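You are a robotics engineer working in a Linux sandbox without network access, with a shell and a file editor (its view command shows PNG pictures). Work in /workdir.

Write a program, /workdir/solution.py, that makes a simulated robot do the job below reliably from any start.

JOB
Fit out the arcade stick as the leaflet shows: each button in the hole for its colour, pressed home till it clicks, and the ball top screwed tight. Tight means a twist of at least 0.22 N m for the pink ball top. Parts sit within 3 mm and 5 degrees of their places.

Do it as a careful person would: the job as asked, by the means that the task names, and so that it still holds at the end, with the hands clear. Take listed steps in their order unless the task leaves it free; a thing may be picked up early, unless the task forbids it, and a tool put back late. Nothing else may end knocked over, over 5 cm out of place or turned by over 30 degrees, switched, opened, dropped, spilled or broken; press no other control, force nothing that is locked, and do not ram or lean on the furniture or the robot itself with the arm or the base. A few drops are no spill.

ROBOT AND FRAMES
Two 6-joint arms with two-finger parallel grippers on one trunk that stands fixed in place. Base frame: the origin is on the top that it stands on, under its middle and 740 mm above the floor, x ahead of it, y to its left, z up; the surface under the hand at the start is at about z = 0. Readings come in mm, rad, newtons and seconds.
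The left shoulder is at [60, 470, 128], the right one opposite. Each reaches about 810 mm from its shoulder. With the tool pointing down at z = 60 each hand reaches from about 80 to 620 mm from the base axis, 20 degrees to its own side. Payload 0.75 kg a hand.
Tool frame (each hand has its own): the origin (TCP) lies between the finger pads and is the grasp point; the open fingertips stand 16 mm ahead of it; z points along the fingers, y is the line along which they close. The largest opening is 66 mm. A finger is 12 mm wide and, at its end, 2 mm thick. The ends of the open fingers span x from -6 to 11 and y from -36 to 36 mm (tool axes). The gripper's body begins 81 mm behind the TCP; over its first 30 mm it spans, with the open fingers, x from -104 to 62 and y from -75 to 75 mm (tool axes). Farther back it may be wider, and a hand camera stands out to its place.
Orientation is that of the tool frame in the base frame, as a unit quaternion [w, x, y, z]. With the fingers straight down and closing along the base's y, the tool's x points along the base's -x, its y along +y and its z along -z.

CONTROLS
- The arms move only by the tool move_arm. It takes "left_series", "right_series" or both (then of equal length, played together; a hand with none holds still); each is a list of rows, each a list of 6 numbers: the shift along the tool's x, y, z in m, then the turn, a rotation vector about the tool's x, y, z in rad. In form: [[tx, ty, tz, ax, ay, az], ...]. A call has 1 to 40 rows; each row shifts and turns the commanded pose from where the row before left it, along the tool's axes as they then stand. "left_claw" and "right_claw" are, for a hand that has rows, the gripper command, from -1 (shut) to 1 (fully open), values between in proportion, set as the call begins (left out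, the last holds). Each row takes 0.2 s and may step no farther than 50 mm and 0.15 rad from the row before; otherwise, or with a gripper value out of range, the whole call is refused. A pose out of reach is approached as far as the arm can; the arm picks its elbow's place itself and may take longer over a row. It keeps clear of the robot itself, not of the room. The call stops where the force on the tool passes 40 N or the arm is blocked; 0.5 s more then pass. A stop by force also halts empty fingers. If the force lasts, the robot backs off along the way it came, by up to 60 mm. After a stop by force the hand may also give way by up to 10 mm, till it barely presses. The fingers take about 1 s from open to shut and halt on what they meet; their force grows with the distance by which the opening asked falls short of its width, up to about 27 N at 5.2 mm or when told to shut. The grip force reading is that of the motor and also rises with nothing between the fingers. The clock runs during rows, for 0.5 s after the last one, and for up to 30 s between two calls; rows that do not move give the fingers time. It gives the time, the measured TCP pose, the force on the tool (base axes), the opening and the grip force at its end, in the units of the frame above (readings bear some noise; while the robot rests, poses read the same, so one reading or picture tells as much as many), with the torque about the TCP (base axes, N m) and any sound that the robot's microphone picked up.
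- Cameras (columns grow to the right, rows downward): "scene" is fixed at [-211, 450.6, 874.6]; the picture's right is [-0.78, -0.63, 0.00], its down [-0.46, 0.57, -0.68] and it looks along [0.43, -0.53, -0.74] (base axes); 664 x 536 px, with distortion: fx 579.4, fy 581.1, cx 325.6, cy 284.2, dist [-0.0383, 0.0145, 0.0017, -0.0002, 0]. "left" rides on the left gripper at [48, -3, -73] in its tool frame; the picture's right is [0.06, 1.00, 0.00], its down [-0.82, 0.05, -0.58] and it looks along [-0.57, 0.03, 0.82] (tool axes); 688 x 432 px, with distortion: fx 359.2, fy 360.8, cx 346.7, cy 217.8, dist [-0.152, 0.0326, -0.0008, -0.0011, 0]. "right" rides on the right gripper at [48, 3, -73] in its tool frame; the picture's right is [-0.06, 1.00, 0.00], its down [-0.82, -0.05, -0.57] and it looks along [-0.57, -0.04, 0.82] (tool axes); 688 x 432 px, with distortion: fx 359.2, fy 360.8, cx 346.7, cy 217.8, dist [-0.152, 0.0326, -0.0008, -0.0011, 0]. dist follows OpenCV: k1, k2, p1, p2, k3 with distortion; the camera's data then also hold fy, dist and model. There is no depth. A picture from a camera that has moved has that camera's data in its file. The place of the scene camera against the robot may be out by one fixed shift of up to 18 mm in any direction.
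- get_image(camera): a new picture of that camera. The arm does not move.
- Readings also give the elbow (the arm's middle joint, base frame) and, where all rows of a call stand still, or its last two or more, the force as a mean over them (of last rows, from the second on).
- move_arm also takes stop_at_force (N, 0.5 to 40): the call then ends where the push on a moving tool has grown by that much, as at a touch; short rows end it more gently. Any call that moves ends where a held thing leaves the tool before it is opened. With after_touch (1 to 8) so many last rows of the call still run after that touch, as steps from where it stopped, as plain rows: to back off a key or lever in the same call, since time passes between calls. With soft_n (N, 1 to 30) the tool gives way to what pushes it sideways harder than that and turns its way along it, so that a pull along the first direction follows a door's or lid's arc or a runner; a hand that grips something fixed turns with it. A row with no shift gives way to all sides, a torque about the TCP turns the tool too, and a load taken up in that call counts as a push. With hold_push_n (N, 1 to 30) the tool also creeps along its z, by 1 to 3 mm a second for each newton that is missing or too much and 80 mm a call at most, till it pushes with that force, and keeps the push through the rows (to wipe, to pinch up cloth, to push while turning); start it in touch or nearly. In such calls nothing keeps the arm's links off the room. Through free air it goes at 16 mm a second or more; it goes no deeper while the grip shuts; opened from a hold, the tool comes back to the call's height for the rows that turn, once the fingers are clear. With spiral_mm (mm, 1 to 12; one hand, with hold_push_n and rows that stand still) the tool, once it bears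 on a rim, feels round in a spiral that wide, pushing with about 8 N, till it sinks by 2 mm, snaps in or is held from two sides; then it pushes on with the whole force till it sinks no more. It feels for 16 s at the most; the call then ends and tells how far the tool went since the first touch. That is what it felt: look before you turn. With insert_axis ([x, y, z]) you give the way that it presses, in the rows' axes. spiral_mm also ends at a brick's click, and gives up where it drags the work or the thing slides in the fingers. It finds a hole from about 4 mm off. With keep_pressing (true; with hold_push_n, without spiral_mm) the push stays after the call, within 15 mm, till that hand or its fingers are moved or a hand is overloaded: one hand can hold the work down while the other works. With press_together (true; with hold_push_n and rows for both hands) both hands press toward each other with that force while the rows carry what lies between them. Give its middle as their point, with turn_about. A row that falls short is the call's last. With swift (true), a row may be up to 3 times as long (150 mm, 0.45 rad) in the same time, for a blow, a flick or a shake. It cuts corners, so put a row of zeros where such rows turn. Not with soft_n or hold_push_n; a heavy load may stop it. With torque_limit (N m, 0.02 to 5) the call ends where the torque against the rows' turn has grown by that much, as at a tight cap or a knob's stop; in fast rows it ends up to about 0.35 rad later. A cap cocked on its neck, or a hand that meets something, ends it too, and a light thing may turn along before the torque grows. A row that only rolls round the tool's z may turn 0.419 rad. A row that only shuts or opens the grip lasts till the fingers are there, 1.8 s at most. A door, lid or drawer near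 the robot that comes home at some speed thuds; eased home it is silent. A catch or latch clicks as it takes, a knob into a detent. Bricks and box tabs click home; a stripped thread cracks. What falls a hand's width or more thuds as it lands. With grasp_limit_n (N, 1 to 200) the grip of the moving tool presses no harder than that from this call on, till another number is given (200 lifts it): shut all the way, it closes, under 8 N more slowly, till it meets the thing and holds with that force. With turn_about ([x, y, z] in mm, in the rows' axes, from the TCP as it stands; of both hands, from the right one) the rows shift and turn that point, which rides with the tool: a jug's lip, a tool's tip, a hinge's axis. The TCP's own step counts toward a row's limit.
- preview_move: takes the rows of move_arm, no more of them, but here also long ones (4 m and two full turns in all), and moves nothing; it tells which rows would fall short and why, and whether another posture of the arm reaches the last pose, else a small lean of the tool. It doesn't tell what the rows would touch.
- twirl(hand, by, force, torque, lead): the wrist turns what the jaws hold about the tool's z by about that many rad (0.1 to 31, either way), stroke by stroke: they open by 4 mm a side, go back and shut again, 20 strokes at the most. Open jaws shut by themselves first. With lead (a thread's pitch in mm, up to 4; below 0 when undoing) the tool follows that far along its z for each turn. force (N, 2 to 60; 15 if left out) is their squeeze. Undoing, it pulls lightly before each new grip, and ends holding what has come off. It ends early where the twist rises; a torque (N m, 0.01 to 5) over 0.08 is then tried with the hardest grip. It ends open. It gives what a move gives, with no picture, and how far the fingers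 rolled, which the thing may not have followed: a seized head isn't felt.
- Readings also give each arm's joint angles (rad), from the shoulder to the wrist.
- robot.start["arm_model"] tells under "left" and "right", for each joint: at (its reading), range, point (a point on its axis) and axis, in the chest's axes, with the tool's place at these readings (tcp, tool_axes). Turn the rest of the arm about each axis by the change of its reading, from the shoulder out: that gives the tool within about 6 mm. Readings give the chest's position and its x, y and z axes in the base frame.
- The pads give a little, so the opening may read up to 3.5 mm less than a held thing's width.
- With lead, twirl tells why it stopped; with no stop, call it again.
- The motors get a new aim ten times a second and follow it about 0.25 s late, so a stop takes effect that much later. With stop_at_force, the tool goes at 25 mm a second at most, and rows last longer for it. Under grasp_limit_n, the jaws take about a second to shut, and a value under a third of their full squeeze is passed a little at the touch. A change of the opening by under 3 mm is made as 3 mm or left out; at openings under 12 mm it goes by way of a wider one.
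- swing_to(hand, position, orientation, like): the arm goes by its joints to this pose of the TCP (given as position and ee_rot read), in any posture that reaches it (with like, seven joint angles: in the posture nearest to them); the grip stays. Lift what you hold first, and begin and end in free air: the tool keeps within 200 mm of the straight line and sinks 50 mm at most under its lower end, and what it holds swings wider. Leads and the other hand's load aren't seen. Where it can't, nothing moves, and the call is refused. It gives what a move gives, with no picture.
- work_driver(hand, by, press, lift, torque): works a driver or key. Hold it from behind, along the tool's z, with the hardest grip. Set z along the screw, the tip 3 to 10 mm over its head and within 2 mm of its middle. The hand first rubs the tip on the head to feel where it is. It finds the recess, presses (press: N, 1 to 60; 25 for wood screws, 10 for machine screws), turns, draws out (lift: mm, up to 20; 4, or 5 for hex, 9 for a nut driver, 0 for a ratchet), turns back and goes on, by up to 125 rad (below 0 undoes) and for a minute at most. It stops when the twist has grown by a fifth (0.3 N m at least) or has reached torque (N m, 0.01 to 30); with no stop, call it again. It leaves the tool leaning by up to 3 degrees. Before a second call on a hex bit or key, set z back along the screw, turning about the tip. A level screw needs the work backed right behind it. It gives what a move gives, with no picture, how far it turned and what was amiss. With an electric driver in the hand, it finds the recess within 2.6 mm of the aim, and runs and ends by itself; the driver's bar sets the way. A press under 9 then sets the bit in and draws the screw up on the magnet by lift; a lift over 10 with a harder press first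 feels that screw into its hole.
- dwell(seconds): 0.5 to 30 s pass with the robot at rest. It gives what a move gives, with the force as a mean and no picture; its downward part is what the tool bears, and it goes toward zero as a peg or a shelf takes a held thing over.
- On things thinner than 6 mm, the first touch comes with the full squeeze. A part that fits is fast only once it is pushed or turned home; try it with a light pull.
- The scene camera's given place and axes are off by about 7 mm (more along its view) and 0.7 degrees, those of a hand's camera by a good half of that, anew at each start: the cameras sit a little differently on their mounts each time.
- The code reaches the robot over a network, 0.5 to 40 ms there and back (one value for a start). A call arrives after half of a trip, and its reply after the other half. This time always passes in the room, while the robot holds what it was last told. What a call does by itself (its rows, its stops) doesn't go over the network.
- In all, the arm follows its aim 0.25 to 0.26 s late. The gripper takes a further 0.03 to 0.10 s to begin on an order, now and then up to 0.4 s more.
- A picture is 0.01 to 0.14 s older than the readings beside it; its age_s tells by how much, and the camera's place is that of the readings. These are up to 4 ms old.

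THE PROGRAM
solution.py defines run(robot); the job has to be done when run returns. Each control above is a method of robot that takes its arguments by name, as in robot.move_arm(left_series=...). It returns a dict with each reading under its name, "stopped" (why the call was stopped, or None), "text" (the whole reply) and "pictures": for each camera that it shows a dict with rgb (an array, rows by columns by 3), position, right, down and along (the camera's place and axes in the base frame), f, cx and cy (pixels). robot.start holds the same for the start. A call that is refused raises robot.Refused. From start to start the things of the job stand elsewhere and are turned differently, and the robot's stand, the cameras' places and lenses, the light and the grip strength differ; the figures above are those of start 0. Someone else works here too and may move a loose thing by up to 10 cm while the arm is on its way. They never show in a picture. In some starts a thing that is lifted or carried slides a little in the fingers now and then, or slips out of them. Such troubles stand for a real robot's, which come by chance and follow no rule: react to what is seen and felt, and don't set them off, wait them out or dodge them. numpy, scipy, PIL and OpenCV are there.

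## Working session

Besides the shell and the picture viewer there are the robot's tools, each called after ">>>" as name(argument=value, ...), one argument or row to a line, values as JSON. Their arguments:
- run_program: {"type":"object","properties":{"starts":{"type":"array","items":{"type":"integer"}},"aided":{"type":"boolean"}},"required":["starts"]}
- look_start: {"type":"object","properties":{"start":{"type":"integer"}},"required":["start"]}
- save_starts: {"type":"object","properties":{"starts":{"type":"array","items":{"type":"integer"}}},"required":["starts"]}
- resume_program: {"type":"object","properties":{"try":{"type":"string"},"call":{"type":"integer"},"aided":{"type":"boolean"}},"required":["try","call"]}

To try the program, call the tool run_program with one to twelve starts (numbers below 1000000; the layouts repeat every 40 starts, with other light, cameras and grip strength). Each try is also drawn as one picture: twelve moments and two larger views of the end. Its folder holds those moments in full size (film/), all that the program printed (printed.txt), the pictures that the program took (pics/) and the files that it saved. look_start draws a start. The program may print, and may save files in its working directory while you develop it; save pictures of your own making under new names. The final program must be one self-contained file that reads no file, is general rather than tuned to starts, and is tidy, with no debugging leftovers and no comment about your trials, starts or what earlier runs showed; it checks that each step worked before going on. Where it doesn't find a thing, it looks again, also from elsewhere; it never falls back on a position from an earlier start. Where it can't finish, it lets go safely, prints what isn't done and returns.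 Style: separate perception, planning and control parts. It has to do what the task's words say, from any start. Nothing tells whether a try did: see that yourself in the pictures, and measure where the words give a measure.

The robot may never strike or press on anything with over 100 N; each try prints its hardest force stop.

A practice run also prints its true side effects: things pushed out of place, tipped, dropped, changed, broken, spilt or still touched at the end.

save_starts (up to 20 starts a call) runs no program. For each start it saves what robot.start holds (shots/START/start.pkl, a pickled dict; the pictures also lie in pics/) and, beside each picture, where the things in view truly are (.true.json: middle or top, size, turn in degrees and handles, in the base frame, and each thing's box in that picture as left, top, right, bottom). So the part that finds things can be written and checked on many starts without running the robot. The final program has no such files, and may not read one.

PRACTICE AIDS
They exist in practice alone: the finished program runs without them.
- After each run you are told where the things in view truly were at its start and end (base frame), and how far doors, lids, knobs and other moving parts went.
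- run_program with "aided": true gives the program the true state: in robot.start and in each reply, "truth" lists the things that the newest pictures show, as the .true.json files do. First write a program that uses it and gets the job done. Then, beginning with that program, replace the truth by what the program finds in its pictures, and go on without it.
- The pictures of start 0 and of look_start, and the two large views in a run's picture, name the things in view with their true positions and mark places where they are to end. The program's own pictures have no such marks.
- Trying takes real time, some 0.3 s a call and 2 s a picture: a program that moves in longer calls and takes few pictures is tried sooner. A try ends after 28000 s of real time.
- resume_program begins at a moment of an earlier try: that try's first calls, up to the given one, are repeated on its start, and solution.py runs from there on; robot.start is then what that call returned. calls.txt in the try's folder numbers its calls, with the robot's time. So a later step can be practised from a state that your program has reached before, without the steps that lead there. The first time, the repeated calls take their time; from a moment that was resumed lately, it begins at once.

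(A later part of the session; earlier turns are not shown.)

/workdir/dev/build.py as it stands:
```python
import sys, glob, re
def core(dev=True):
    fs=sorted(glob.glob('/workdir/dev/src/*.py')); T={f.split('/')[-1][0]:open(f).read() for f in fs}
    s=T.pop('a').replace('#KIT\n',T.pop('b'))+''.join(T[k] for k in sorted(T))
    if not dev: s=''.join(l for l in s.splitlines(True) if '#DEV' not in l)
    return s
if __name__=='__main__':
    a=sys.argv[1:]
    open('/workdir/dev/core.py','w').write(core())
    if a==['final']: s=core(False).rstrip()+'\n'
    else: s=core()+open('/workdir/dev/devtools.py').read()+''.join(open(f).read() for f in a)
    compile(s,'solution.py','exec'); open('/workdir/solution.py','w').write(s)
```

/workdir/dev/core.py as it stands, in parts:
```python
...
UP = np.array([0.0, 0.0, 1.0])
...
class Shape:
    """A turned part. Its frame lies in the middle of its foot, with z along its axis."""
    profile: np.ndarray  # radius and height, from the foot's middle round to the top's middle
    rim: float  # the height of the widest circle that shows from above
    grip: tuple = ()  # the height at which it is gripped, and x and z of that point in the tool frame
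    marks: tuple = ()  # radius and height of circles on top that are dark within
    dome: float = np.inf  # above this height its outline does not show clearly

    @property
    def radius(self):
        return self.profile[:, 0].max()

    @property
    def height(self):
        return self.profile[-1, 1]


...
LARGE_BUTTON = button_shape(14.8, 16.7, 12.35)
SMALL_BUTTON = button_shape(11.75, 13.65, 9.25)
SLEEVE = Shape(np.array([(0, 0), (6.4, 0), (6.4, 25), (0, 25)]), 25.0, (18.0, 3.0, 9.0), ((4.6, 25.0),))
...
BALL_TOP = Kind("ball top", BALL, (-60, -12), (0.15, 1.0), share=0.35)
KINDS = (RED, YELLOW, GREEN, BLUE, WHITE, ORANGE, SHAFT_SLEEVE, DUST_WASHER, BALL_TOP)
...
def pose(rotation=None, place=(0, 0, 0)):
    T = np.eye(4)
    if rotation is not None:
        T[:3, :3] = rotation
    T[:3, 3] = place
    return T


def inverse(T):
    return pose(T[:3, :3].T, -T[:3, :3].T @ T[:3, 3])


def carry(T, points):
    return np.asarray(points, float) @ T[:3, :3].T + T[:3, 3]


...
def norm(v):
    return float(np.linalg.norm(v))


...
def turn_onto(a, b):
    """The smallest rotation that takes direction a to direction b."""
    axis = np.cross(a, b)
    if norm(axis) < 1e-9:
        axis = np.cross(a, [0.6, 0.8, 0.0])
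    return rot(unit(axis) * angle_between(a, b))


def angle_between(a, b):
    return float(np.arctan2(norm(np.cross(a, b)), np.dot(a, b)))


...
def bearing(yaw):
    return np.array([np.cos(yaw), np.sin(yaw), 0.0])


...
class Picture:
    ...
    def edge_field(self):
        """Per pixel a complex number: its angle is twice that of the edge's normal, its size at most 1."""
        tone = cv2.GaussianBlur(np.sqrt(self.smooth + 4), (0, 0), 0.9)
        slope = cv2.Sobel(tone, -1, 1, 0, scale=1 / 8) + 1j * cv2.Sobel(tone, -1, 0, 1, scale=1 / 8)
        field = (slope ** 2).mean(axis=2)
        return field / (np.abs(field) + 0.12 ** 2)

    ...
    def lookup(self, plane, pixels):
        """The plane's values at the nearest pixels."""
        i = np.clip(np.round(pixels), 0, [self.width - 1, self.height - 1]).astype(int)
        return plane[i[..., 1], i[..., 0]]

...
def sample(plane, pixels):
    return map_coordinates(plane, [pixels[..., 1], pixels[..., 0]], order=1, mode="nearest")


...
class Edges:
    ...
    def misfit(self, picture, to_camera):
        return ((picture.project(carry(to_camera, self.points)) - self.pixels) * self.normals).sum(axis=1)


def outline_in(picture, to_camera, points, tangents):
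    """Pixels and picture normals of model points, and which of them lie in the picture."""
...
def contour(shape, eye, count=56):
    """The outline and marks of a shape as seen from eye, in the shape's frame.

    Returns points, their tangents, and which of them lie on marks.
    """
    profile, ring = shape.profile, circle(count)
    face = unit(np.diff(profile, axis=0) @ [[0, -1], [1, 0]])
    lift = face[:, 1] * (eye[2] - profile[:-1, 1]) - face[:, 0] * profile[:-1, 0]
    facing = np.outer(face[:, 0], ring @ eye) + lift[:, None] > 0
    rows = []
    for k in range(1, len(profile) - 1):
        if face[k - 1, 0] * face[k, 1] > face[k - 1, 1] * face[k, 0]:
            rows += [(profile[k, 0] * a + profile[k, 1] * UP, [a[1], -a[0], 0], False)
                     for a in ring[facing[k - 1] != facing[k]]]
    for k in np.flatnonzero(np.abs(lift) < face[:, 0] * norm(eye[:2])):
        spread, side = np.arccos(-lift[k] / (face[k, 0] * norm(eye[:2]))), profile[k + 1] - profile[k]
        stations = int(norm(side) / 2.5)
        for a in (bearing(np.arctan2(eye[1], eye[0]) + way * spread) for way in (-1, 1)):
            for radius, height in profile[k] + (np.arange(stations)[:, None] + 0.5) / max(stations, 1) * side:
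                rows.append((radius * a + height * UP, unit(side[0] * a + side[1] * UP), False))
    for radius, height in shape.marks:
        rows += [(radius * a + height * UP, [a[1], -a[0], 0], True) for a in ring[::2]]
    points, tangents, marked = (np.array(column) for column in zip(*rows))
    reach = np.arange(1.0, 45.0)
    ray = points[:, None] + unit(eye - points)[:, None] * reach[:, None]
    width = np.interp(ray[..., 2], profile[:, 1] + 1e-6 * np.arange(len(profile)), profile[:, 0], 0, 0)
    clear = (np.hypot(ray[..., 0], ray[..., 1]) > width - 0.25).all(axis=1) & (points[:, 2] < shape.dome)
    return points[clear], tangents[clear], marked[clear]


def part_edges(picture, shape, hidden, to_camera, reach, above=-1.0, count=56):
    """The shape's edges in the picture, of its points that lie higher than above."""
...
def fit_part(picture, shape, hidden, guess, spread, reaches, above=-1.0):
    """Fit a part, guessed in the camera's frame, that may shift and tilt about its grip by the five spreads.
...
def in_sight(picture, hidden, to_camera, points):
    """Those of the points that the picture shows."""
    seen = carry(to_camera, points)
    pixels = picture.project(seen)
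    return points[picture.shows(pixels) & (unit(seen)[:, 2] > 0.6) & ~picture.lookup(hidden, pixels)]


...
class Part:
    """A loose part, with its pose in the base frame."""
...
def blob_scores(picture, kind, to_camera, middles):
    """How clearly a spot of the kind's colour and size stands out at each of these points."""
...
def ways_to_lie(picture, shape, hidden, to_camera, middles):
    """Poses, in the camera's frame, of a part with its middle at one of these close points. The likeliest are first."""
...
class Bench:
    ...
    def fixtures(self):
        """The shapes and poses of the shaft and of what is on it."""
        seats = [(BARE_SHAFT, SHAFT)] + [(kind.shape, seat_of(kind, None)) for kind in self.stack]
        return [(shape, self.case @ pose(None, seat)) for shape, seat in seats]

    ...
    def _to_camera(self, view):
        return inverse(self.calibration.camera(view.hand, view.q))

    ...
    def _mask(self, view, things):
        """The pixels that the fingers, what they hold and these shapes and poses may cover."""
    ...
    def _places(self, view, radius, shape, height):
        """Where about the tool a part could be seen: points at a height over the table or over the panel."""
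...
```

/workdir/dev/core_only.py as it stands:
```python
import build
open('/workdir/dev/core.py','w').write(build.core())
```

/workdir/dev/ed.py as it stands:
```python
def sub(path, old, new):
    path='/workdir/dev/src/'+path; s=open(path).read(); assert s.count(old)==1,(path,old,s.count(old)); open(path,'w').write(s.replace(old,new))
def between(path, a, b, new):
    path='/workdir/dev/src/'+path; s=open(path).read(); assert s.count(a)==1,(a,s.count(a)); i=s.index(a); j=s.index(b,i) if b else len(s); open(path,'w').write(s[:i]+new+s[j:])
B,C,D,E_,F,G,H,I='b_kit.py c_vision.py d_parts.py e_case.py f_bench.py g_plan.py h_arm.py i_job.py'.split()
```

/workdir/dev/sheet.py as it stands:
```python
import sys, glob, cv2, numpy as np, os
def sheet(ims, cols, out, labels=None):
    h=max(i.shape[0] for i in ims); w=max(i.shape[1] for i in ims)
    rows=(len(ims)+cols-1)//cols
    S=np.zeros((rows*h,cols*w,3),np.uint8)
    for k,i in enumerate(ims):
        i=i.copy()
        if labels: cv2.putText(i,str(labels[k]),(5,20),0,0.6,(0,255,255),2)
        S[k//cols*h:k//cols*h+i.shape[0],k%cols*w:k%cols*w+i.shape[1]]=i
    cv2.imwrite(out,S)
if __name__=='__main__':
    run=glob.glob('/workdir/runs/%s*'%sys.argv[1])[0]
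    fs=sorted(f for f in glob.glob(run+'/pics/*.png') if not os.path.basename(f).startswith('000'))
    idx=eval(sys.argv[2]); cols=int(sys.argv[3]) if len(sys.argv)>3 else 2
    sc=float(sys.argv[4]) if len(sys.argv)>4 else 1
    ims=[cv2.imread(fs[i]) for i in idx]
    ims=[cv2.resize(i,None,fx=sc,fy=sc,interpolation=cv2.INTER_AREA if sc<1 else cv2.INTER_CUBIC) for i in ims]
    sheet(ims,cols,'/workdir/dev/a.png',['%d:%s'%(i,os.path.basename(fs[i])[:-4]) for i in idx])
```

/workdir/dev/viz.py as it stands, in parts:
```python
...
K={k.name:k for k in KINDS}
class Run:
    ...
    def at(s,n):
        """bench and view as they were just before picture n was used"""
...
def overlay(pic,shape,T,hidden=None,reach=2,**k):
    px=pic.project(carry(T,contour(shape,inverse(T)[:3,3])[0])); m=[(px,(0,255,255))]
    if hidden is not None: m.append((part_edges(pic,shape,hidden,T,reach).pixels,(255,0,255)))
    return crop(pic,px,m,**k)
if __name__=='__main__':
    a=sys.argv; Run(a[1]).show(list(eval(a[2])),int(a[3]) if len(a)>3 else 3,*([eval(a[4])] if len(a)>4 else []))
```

View /workdir/dev/a.png

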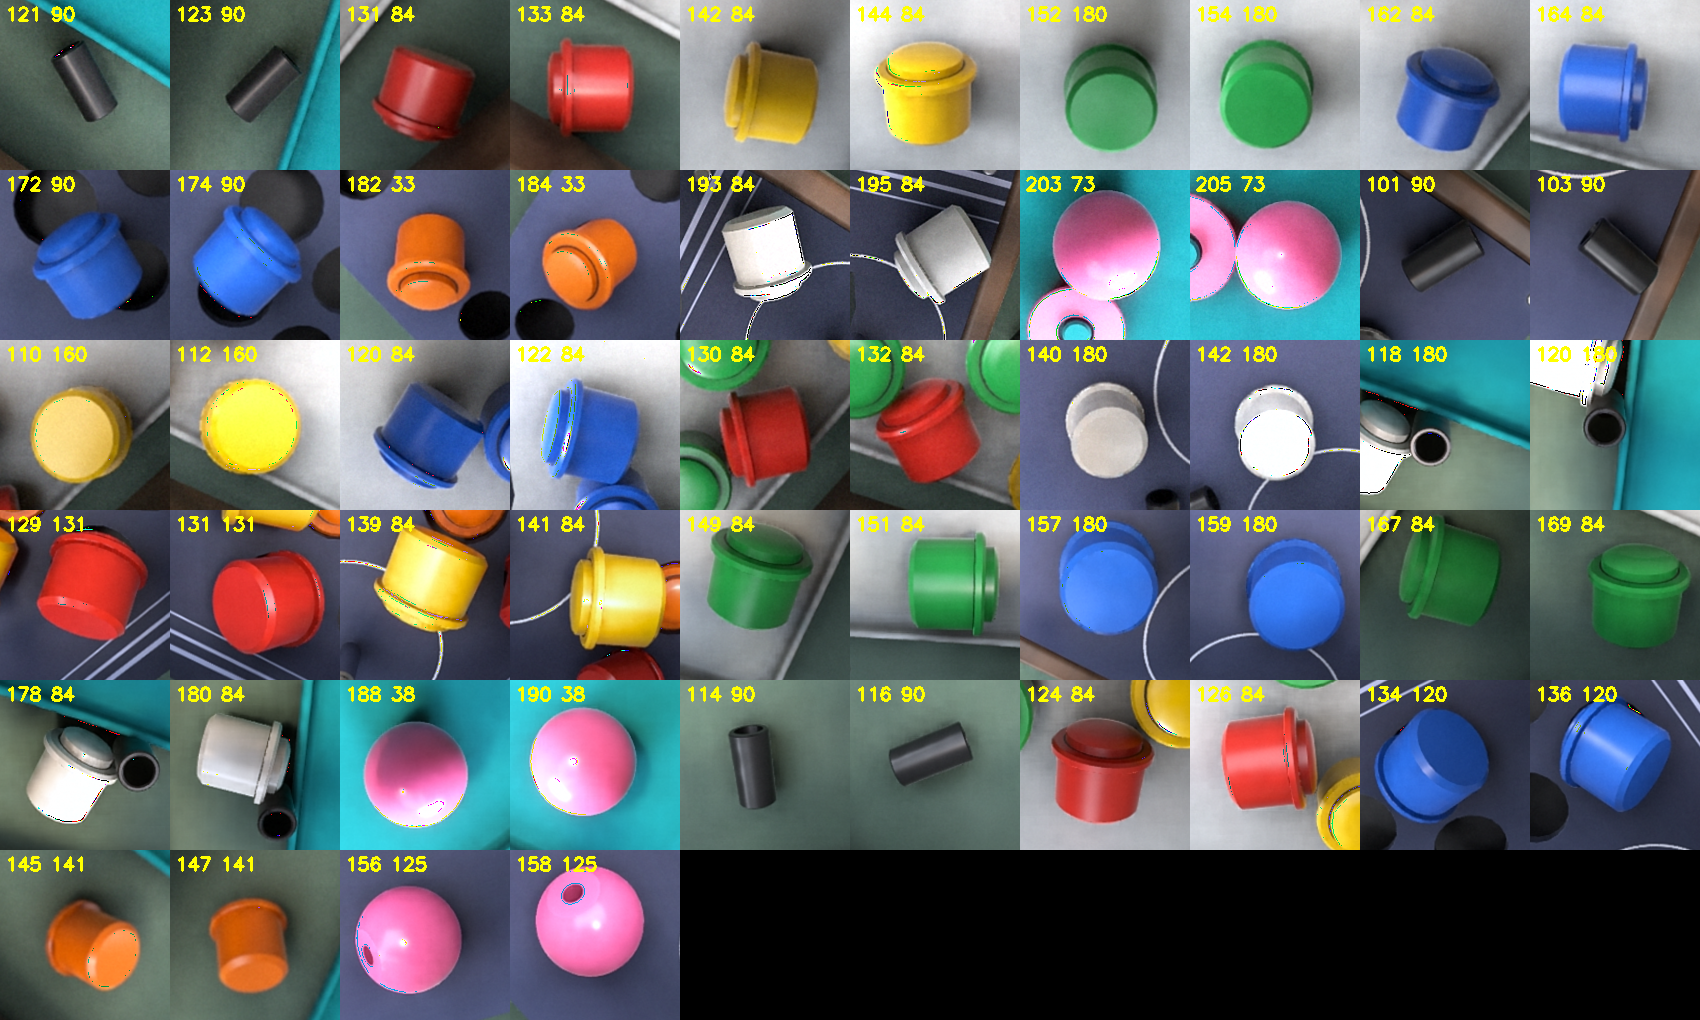

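```bash
cd /workdir/dev && cat > fc.py <<'E'
from viz import *
import time,copy,dataclasses
def kind_of(name):
    for k in KINDS:
        if all(w in name for w in k.name.split()[:-1]) and (k.name.split()[-1] in name): return k
WHOLE={s:dataclasses.replace(s,dome=np.inf) for s in (LARGE_BUTTON,SMALL_BUTTON,SLEEVE)}
def scores(pic,shape,hidden,T):
    e=part_edges(pic,shape,hidden,T,2,count=72); m=np.abs(e.misfit(pic,T)); n=max(e.sought,36)
    pts,tan,_=contour(shape,inverse(T)[:3,3],72); px,nr,ins=outline_in(pic,T,pts,tan)
    f=sample(pic.edge_field.real,px)+1j*sample(pic.edge_field.imag,px); ok=ins&~pic.lookup(hidden,px)
    a=(f*(nr@[1,-1j])**2).real[ok]
    return [(m<1).sum()/n, np.exp(-(m/0.6)**2).sum()/n, a.mean() if len(a) else 0, len(a)]
out=[]
for name in sys.argv[1:]:
    R=Run(name)
    for n,t in R.L['close'].items():
        kind=kind_of(t['name'])
        if kind is BALL_TOP: continue
        b,v=R.at(n); c=np.array(t['centre']); tc=b._to_camera(v); hidden=b._mask(v,b.fixtures()); shape=WHOLE[kind.shape]
        t0=time.time()
        mids=b._places(v,130,kind.shape,min(kind.shape.radius,13)); mids=mids[np.linalg.norm((mids-c)[:,:2],axis=1)<25]
        mids=in_sight(v.picture,hidden,tc,mids)
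        if not len(mids): print(name,n,'not in sight'); continue
        sc=blob_scores(v.picture,kind,tc,mids); m=mids[sc.argmax()]
        near=mids[np.linalg.norm(mids-m,axis=1)<9]
        fits=[]
        for g in ways_to_lie(v.picture,shape,hidden,tc,near)[:12]:
            T,q=fit_part(v.picture,shape,hidden,g,(3,3,3,.2,.2),(9,6,4,3,2,2)); p=Part(kind,inverse(tc)@T,q)
            fits.append((p.pose,[q]+scores(v.picture,shape,hidden,T)))
        out.append((name,n,t,kind.name,sc.max(),m,fits,time.time()-t0))
pickle.dump(out,open('fc_%s.pkl'%sys.argv[1],'wb'))
E
(OMP_NUM_THREADS=1 python3 fc.py 035_start2 035_start5 &  OMP_NUM_THREADS=1 python3 fc.py 035_start9 035_start12; wait)
cat > fd.py <<'E'
from viz import *
out=pickle.load(open('fc_035_start2.pkl','rb'))+pickle.load(open('fc_035_start9.pkl','rb'))
print(len(out),'mean time',np.mean([o[-1] for o in out]))
def rules(s): return dict(q=s[0],q72=s[1],sharp=s[2],field=s[3],both=s[2]+s[3],llr=(s[3]-.4)*s[4]/100)
bad={k:[] for k in rules([0]*5)}; marg={k:[] for k in bad}
for name,n,t,kn,sc,m,fits,_ in out:
    def right(T):
        tl=np.degrees(angle_between(T[:3,2],UP))
        if 'sleeve' in kn: return abs(abs(tl-90)-abs(t['tilt']-90))<15
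        return abs(tl-t['tilt'])<12
    for k in bad:
        v=np.array([rules(s)[k] for _,s in fits]); best=fits[v.argmax()][0]
        if not right(best): bad[k].append((name[9:],n,t['tilt'],int(np.degrees(angle_between(best[:3,2],UP)))))
        else:
            o=[x for x,(T,_) in zip(v,fits) if (abs(T[:3,2]@best[:3,2]) if 'sleeve' in kn else T[:3,2]@best[:3,2])<0.9]
            marg[k].append((v.max(),v.max()-max(o,default=0)))
for k in bad: print(k,len(bad[k]),bad[k][:12],np.percentile(np.array(marg[k]),[2,10,50],axis=0).T.tolist())
print('blob',np.percentile([o[4] for o in out],[0,5,20,50]),np.percentile([norm((o[5]-o[2]['centre'])[:2]) for o in out],[50,90,100]))
E
python3 fd.py | sed 's/\(\.[0-9][0-9]\)[0-9]*/\1/g'
```

```text
117 mean time 0.92
q 34 [('2', 121, 90, 122), ('2', 123, 90, 173), ('2', 127, 90, 114), ('2', 129, 90, 156), ('2', 137, 84, 144), ('2', 142, 84, 135), ('2', 144, 84, 142), ('2', 152, 180, 141), ('2', 158, 180, 90), ('2', 170, 84, 112), ('2', 178, 90, 144), ('2', 180, 90, 111)] [[0.72, 0.80, 0.90], [0.01, 0.04, 0.11]]
q72 38 [('2', 121, 90, 122), ('2', 123, 90, 173), ('2', 127, 90, 114), ('2', 129, 90, 156), ('2', 133, 84, 135), ('2', 137, 84, 144), ('2', 140, 84, 102), ('2', 142, 84, 110), ('2', 144, 84, 142), ('2', 152, 180, 141), ('2', 158, 180, 90), ('2', 170, 84, 112)] [[0.74, 0.80, 0.91], [0.00, 0.03, 0.11]]
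sharp 25 [('2', 127, 90, 114), ('2', 137, 84, 144), ('2', 140, 84, 102), ('2', 142, 84, 110), ('2', 158, 180, 90), ('2', 164, 84, 104), ('2', 178, 90, 144), ('2', 201, 84, 111), ('5', 132, 84, 99), ('5', 138, 84, 107), ('5', 140, 180, 139), ('5', 146, 180, 85)] [[0.46, 0.56, 0.67], [0.00, 0.02, 0.11]]
field 41 [('2', 127, 90, 114), ('2', 129, 90, 156), ('2', 133, 84, 135), ('2', 137, 84, 144), ('2', 140, 84, 102), ('2', 142, 84, 110), ('2', 144, 84, 141), ('2', 150, 84, 104), ('2', 158, 180, 92), ('2', 164, 84, 104), ('2', 166, 84, 101), ('2', 170, 84, 112)] [[0.55, 0.64, 0.81], [0.01, 0.02, 0.07]]
both 34 [('2', 127, 90, 114), ('2', 137, 84, 144), ('2', 140, 84, 102), ('2', 142, 84, 110), ('2', 144, 84, 142), ('2', 150, 84, 104), ('2', 158, 180, 90), ('2', 164, 84, 104), ('2', 170, 84, 112), ('2', 172, 90, 135), ('2', 178, 90, 144), ('2', 180, 90, 111)] [[1.04, 1.17, 1.46], [0.03, 0.05, 0.17]]
llr 37 [('2', 127, 90, 114), ('2', 129, 90, 156), ('2', 137, 84, 144), ('2', 140, 84, 102), ('2', 142, 84, 110), ('2', 150, 84, 104), ('2', 154, 180, 36), ('2', 158, 180, 92), ('2', 164, 84, 104), ('2', 170, 84, 112), ('2', 180, 90, 111), ('2', 197, 84, 107)] [[0.22, 0.31, 0.47], [0.01, 0.02, 0.13]]
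blob [0.45 0.98 1.   1.  ] [ 7.74 13.31 24.21]
```

```bash
cd /workdir/dev && cat > fe.py <<'E'
from viz import *
import dataclasses
out=pickle.load(open('fc_035_start2.pkl','rb'))+pickle.load(open('fc_035_start9.pkl','rb'))
WHOLE={s:dataclasses.replace(s,dome=np.inf) for s in (LARGE_BUTTON,SMALL_BUTTON,SLEEVE)}
ims=[];lab=[];Rs={};absent=0
for name,n,t,kn,sc,m,fits,_ in out:
    tl=lambda T:np.degrees(angle_between(T[:3,2],UP))
    def right(T): return abs(abs(tl(T)-90)-abs(t['tilt']-90))<15 if 'sleeve' in kn else abs(tl(T)-t['tilt'])<12
    fits.sort(key=lambda f:-f[1][2])
    good=[f for f in fits if right(f[0])]
    absent+=not good
    if right(fits[0][0]) or len(ims)>=24: continue
    R=Rs.setdefault(name,None) or Run(name); Rs[name]=R
    b,v=R.at(n); tc=b._to_camera(v); hidden=b._mask(v,b.fixtures())
    for T,s in (fits[0],good[0] if good else fits[1]):
        ims.append(overlay(v.picture,WHOLE[K[kn].shape],tc@T,None,size=230)); lab.append('%d t%d %d %.2f'%(n,t['tilt'],tl(T),s[2]))
print('absent',absent)
sheet(ims,6,'/workdir/dev/a.png',lab)
E
python3 fe.py
```

```text
absent 1
```

View /workdir/dev/a.png

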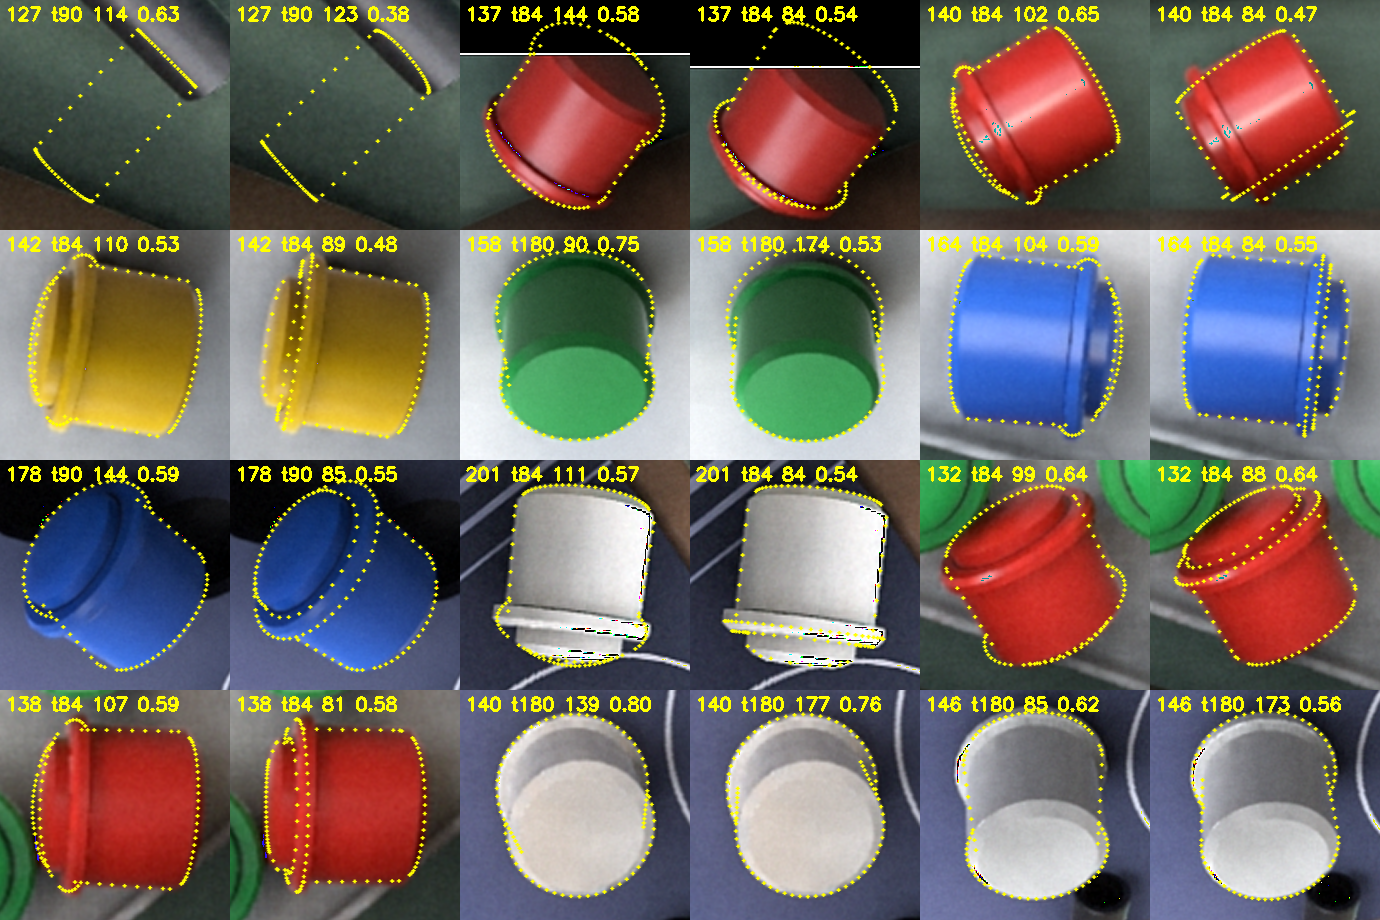

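```bash
cd /workdir/dev && python3 - <<'E'
from ed import *
sub(B,'''    dome: float = np.inf  # above this height its outline does not show clearly
''','''    dome: float = np.inf  # above this height its outline does not show clearly
    creases: tuple = ()  # the corners of the profile that also show inside its outline
''')
sub(D,'''            rows += [(profile[k, 0] * a + profile[k, 1] * UP, [a[1], -a[0], 0], False)
                     for a in ring[facing[k - 1] != facing[k]]]
''','''            shown = facing[k - 1] | facing[k] if k in shape.creases else facing[k - 1] != facing[k]
            rows += [(profile[k, 0] * a + profile[k, 1] * UP, [a[1], -a[0], 0], False) for a in ring[shown]]
''')
E
python3 core_only.py; cat > ff.py <<'E'
from viz import *
out=pickle.load(open('fc_035_start2.pkl','rb'))+pickle.load(open('fc_035_start9.pkl','rb'))
def whole(body,flange,plunger):
    p=[(0,0),(body-1,0),(body,1.8),(body,20),(flange-.3,20),(flange,22),(flange-1.5,23.5),(plunger,23.5),(plunger,26.2),(.75*plunger,27.3),(0,28)]
    return Shape(np.array(p),22.,(14,3,8),(),np.inf,(1,4,8))
W={LARGE_BUTTON:whole(14.8,16.7,12.35),SMALL_BUTTON:whole(11.75,13.65,9.25)}
ims=[];lab=[]
for name,n,t,kn,sc,m,fits,_ in out:
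    if (name[9:],n) not in (('2',164),('2',133),('9',151),('9',180),('2',195),('12',126),('2',158),('5',146),('2',144),('12',136),('9',169),('12',145)): continue
    tl=lambda T:np.degrees(angle_between(T[:3,2],UP))
    R=Run(name); b,v=R.at(n); tc=b._to_camera(v); hidden=b._mask(v,b.fixtures()); sh=W[K[kn].shape]
    r=[fit_part(v.picture,sh,hidden,tc@T,(3,3,3,.1,.1),(6,4,3,2,2)) for T,s in fits if abs(tl(T)-t['tilt'])<15]
    T,q=max(r,key=lambda f:f[1]); P=inverse(tc)@T
    ims.append(overlay(v.picture,sh,T,None,size=400,pad=6)); lab.append('%d t%d %d %.2f'%(n,t['tilt'],tl(P),q)); print(n,carry(P,14*UP)-t['centre'])
sheet(ims,4,'/workdir/dev/a.png',lab)
E
python3 ff.py
```

```text
133 [ 2.18  2.32 -1.35]
144 [ 2.59  2.6  -3.01]
158 [ 1.45  1.95 -0.15]
164 [ 2.01  3.72 -3.35]
195 [-0.69  1.24  0.44]
146 [-0.07  0.24  1.03]
151 [-5.78 -0.57 -2.69]
169 [-6.77 -3.26 -3.02]
180 [-2.37 -3.84  0.2 ]
126 [ 0.66 -0.74 -3.16]
136 [ 3.9  -2.91 -0.02]
145 [ 1.93 -0.41  3.84]
```

View /workdir/dev/a.png

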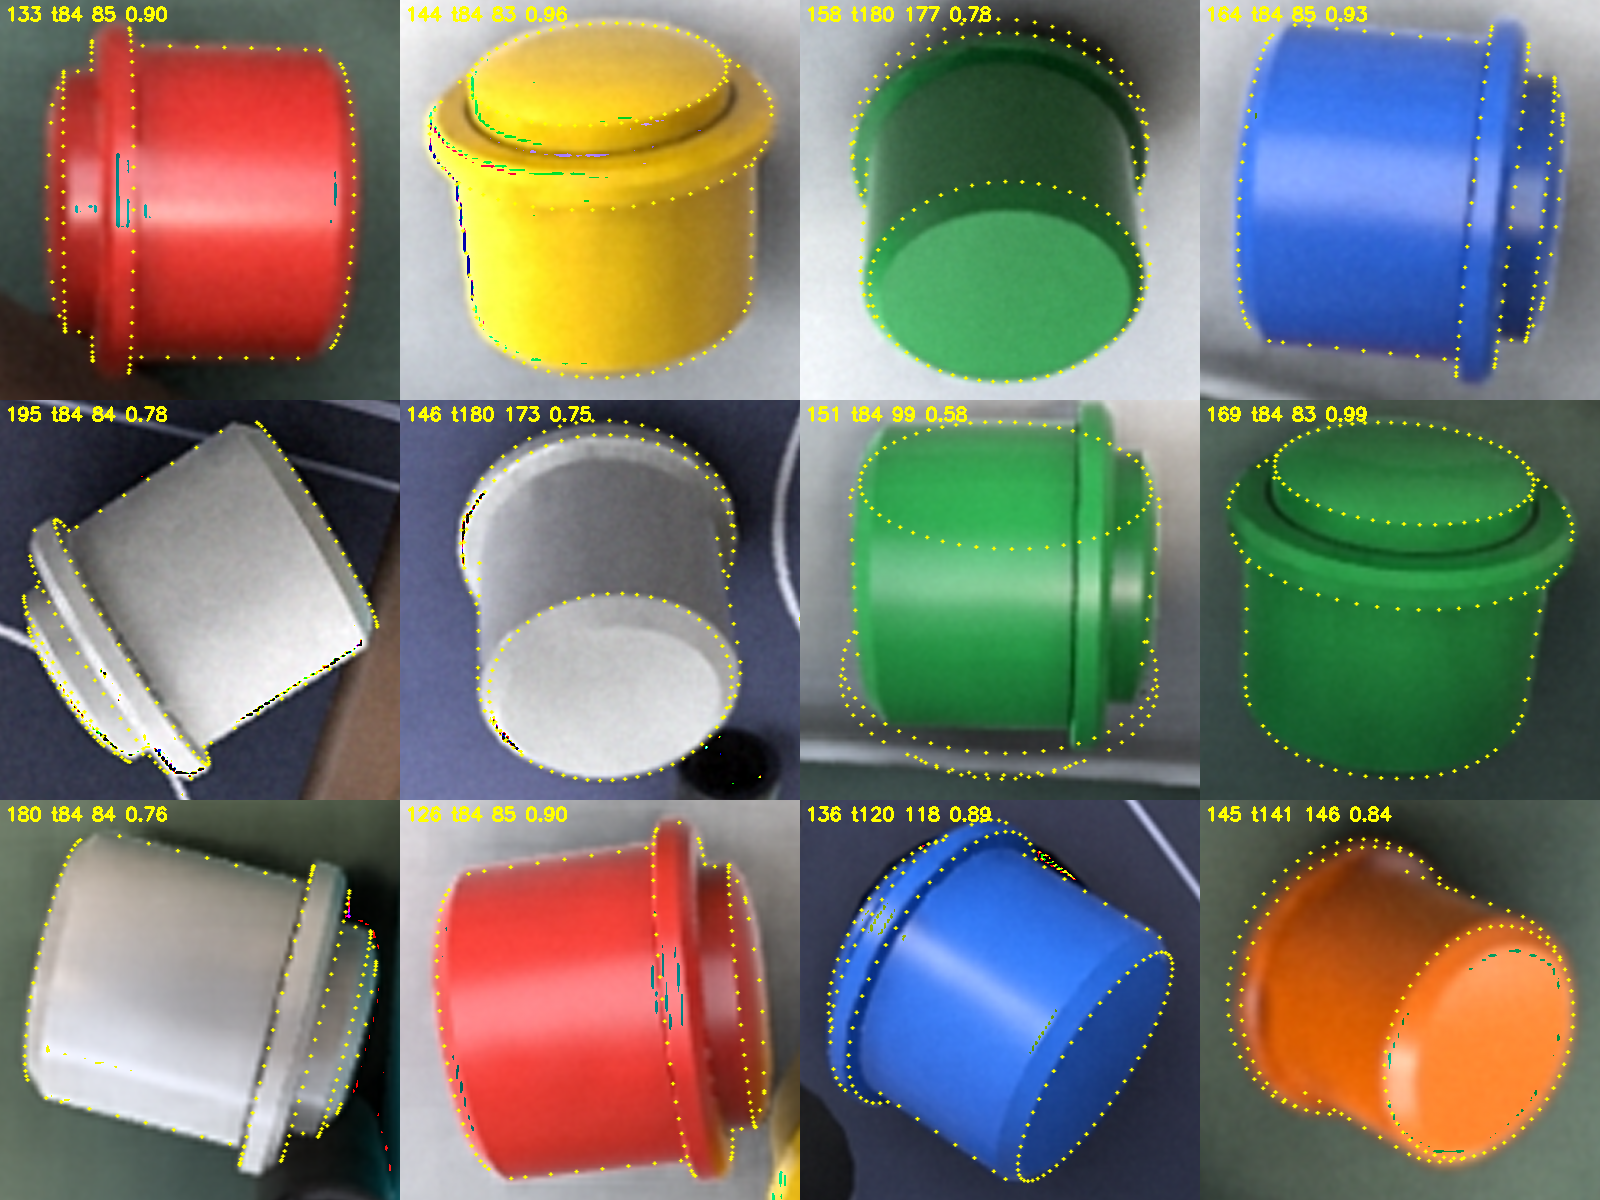

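```bash
cd /workdir/dev && cat > fc.py <<'E'
from viz import *
import time,copy,dataclasses
def kind_of(name):
    for k in KINDS:
        if all(w in name for w in k.name.split()[:-1]) and (k.name.split()[-1] in name): return k
def whole(body,flange,plunger):
    p=[(0,0),(body-2,0),(body,2),(body,20),(flange,20),(flange,21.8),(flange-1.5,23.4),(plunger,23.4),(plunger,26.3),(.6*plunger,27.5),(0,28)]
    return Shape(np.array(p),22.,(14,3,8),((plunger+.7,23.4),),np.inf,(1,2,4,8))
WHOLE={LARGE_BUTTON:whole(14.8,16.7,12.35),SMALL_BUTTON:whole(11.75,13.65,9.25),SLEEVE:dataclasses.replace(SLEEVE,grip=(12.5,3,13),creases=(1,2),marks=((4.6,25.),(4.6,0)))}
def scores(pic,shape,hidden,T):
    e=part_edges(pic,shape,hidden,T,2,count=72); m=np.abs(e.misfit(pic,T)); n=max(e.sought,36)
    pts,tan,_=contour(shape,inverse(T)[:3,3],72); px,nr,ins=outline_in(pic,T,pts,tan)
    f=sample(pic.edge_field.real,px)+1j*sample(pic.edge_field.imag,px); ok=ins&~pic.lookup(hidden,px)
    a=(f*(nr@[1,-1j])**2).real[ok]
    return [(m<1).sum()/n, np.exp(-(m/0.6)**2).sum()/n, a.mean() if len(a) else 0, len(a)]
def axes(n):
    z=np.linspace(1,-1,n); return [np.sqrt(1-h*h)*bearing(2.4*i)+h*UP for i,h in enumerate(z)]
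if __name__=='__main__':
  out=[]
  for name in sys.argv[1:]:
    R=Run(name)
    for n,t in R.L['close'].items():
        kind=kind_of(t['name'])
        if kind is BALL_TOP: continue
        b,v=R.at(n); c=np.array(t['centre']); tc=b._to_camera(v); hidden=b._mask(v,b.fixtures()); shape=WHOLE[kind.shape]
        t0=time.time()
        mids=b._places(v,130,kind.shape,min(kind.shape.radius,13)); mids=mids[np.linalg.norm((mids-c)[:,:2],axis=1)<25]
        mids=in_sight(v.picture,hidden,tc,mids)
        if not len(mids): print(name,n,'not in sight'); continue
        sc=blob_scores(v.picture,kind,tc,mids); m=mids[sc>0.9*sc.max()].mean(axis=0)
        fits=[]
        for a in axes(48):
            g=tc@pose(turn_onto(UP,a),m-a*shape.height/2)
            fits.append(fit_part(v.picture,shape,hidden,g,(4,4,4,.2,.2),(14,9,5,3)))
        fits.sort(key=lambda f:-f[1]); res=[]
        for g,_ in fits[:12]:
            T,q=fit_part(v.picture,shape,hidden,g,(3,3,3,.2,.2),(6,4,3,2,2))
            res.append((inverse(tc)@T,[q]+scores(v.picture,shape,hidden,T)))
        out.append((name,n,t,kind.name,sc.max(),m,res,time.time()-t0))
  pickle.dump(out,open('fc_%s.pkl'%sys.argv[1],'wb'))
E
(OMP_NUM_THREADS=1 python3 fc.py 035_start2 035_start5 &  OMP_NUM_THREADS=1 python3 fc.py 035_start9 035_start12; wait); python3 fd.py | sed 's/\(\.[0-9][0-9]\)[0-9]*/\1/g'
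sed -i 's/^import dataclasses/from fc import WHOLE/; /^WHOLE=/d' fe.py; python3 fe.py
```

```text
117 mean time 3.29
q 19 [('2', 121, 90, 168), ('2', 123, 90, 110), ('2', 125, 90, 72), ('2', 127, 90, 114), ('2', 129, 90, 176), ('5', 107, 90, 122), ('5', 130, 84, 117), ('5', 136, 84, 133), ('9', 120, 180, 44), ('9', 122, 180, 50), ('9', 124, 180, 65), ('9', 147, 84, 108)] [[0.66, 0.72, 0.87], [0.01, 0.06, 0.20]]
q72 18 [('2', 121, 90, 168), ('2', 123, 90, 110), ('2', 125, 90, 72), ('2', 127, 90, 114), ('5', 107, 90, 57), ('5', 130, 84, 117), ('5', 136, 84, 133), ('9', 120, 180, 44), ('9', 122, 180, 50), ('9', 124, 180, 65), ('9', 147, 84, 108), ('9', 153, 84, 151)] [[0.64, 0.71, 0.87], [0.02, 0.05, 0.21]]
sharp 19 [('2', 125, 90, 72), ('2', 127, 90, 114), ('5', 107, 90, 57), ('5', 122, 84, 98), ('5', 126, 84, 100), ('5', 136, 84, 133), ('9', 120, 180, 158), ('9', 122, 180, 22), ('9', 124, 180, 90), ('9', 147, 84, 108), ('9', 149, 84, 101), ('9', 153, 84, 110)] [[0.45, 0.50, 0.62], [0.02, 0.05, 0.20]]
field 15 [('2', 123, 90, 115), ('2', 125, 90, 72), ('2', 127, 90, 114), ('5', 107, 90, 122), ('5', 118, 160, 174), ('5', 136, 84, 33), ('9', 120, 180, 158), ('9', 122, 180, 153), ('9', 124, 180, 54), ('9', 147, 84, 128), ('9', 153, 84, 69), ('9', 178, 84, 159)] [[0.52, 0.60, 0.72], [0.02, 0.04, 0.16]]
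both 13 [('2', 125, 90, 72), ('2', 127, 90, 114), ('5', 107, 90, 57), ('9', 120, 180, 158), ('9', 122, 180, 157), ('9', 124, 180, 54), ('9', 147, 84, 26), ('9', 153, 84, 110), ('9', 155, 84, 101), ('9', 178, 84, 22), ('9', 184, 84, 100), ('12', 114, 90, 109)] [[0.90, 1.09, 1.34], [0.02, 0.12, 0.40]]
llr 15 [('2', 123, 90, 115), ('2', 125, 90, 72), ('2', 127, 90, 114), ('5', 107, 90, 122), ('5', 116, 160, 144), ('9', 120, 180, 158), ('9', 122, 180, 153), ('9', 124, 180, 54), ('9', 147, 84, 128), ('9', 153, 84, 69), ('9', 155, 84, 108), ('9', 178, 84, 159)] [[0.26, 0.43, 0.66], [0.02, 0.08, 0.35]]
blob [0.45 0.98 1.   1.  ] [ 5.03  9.12 23.97]
absent 1
```

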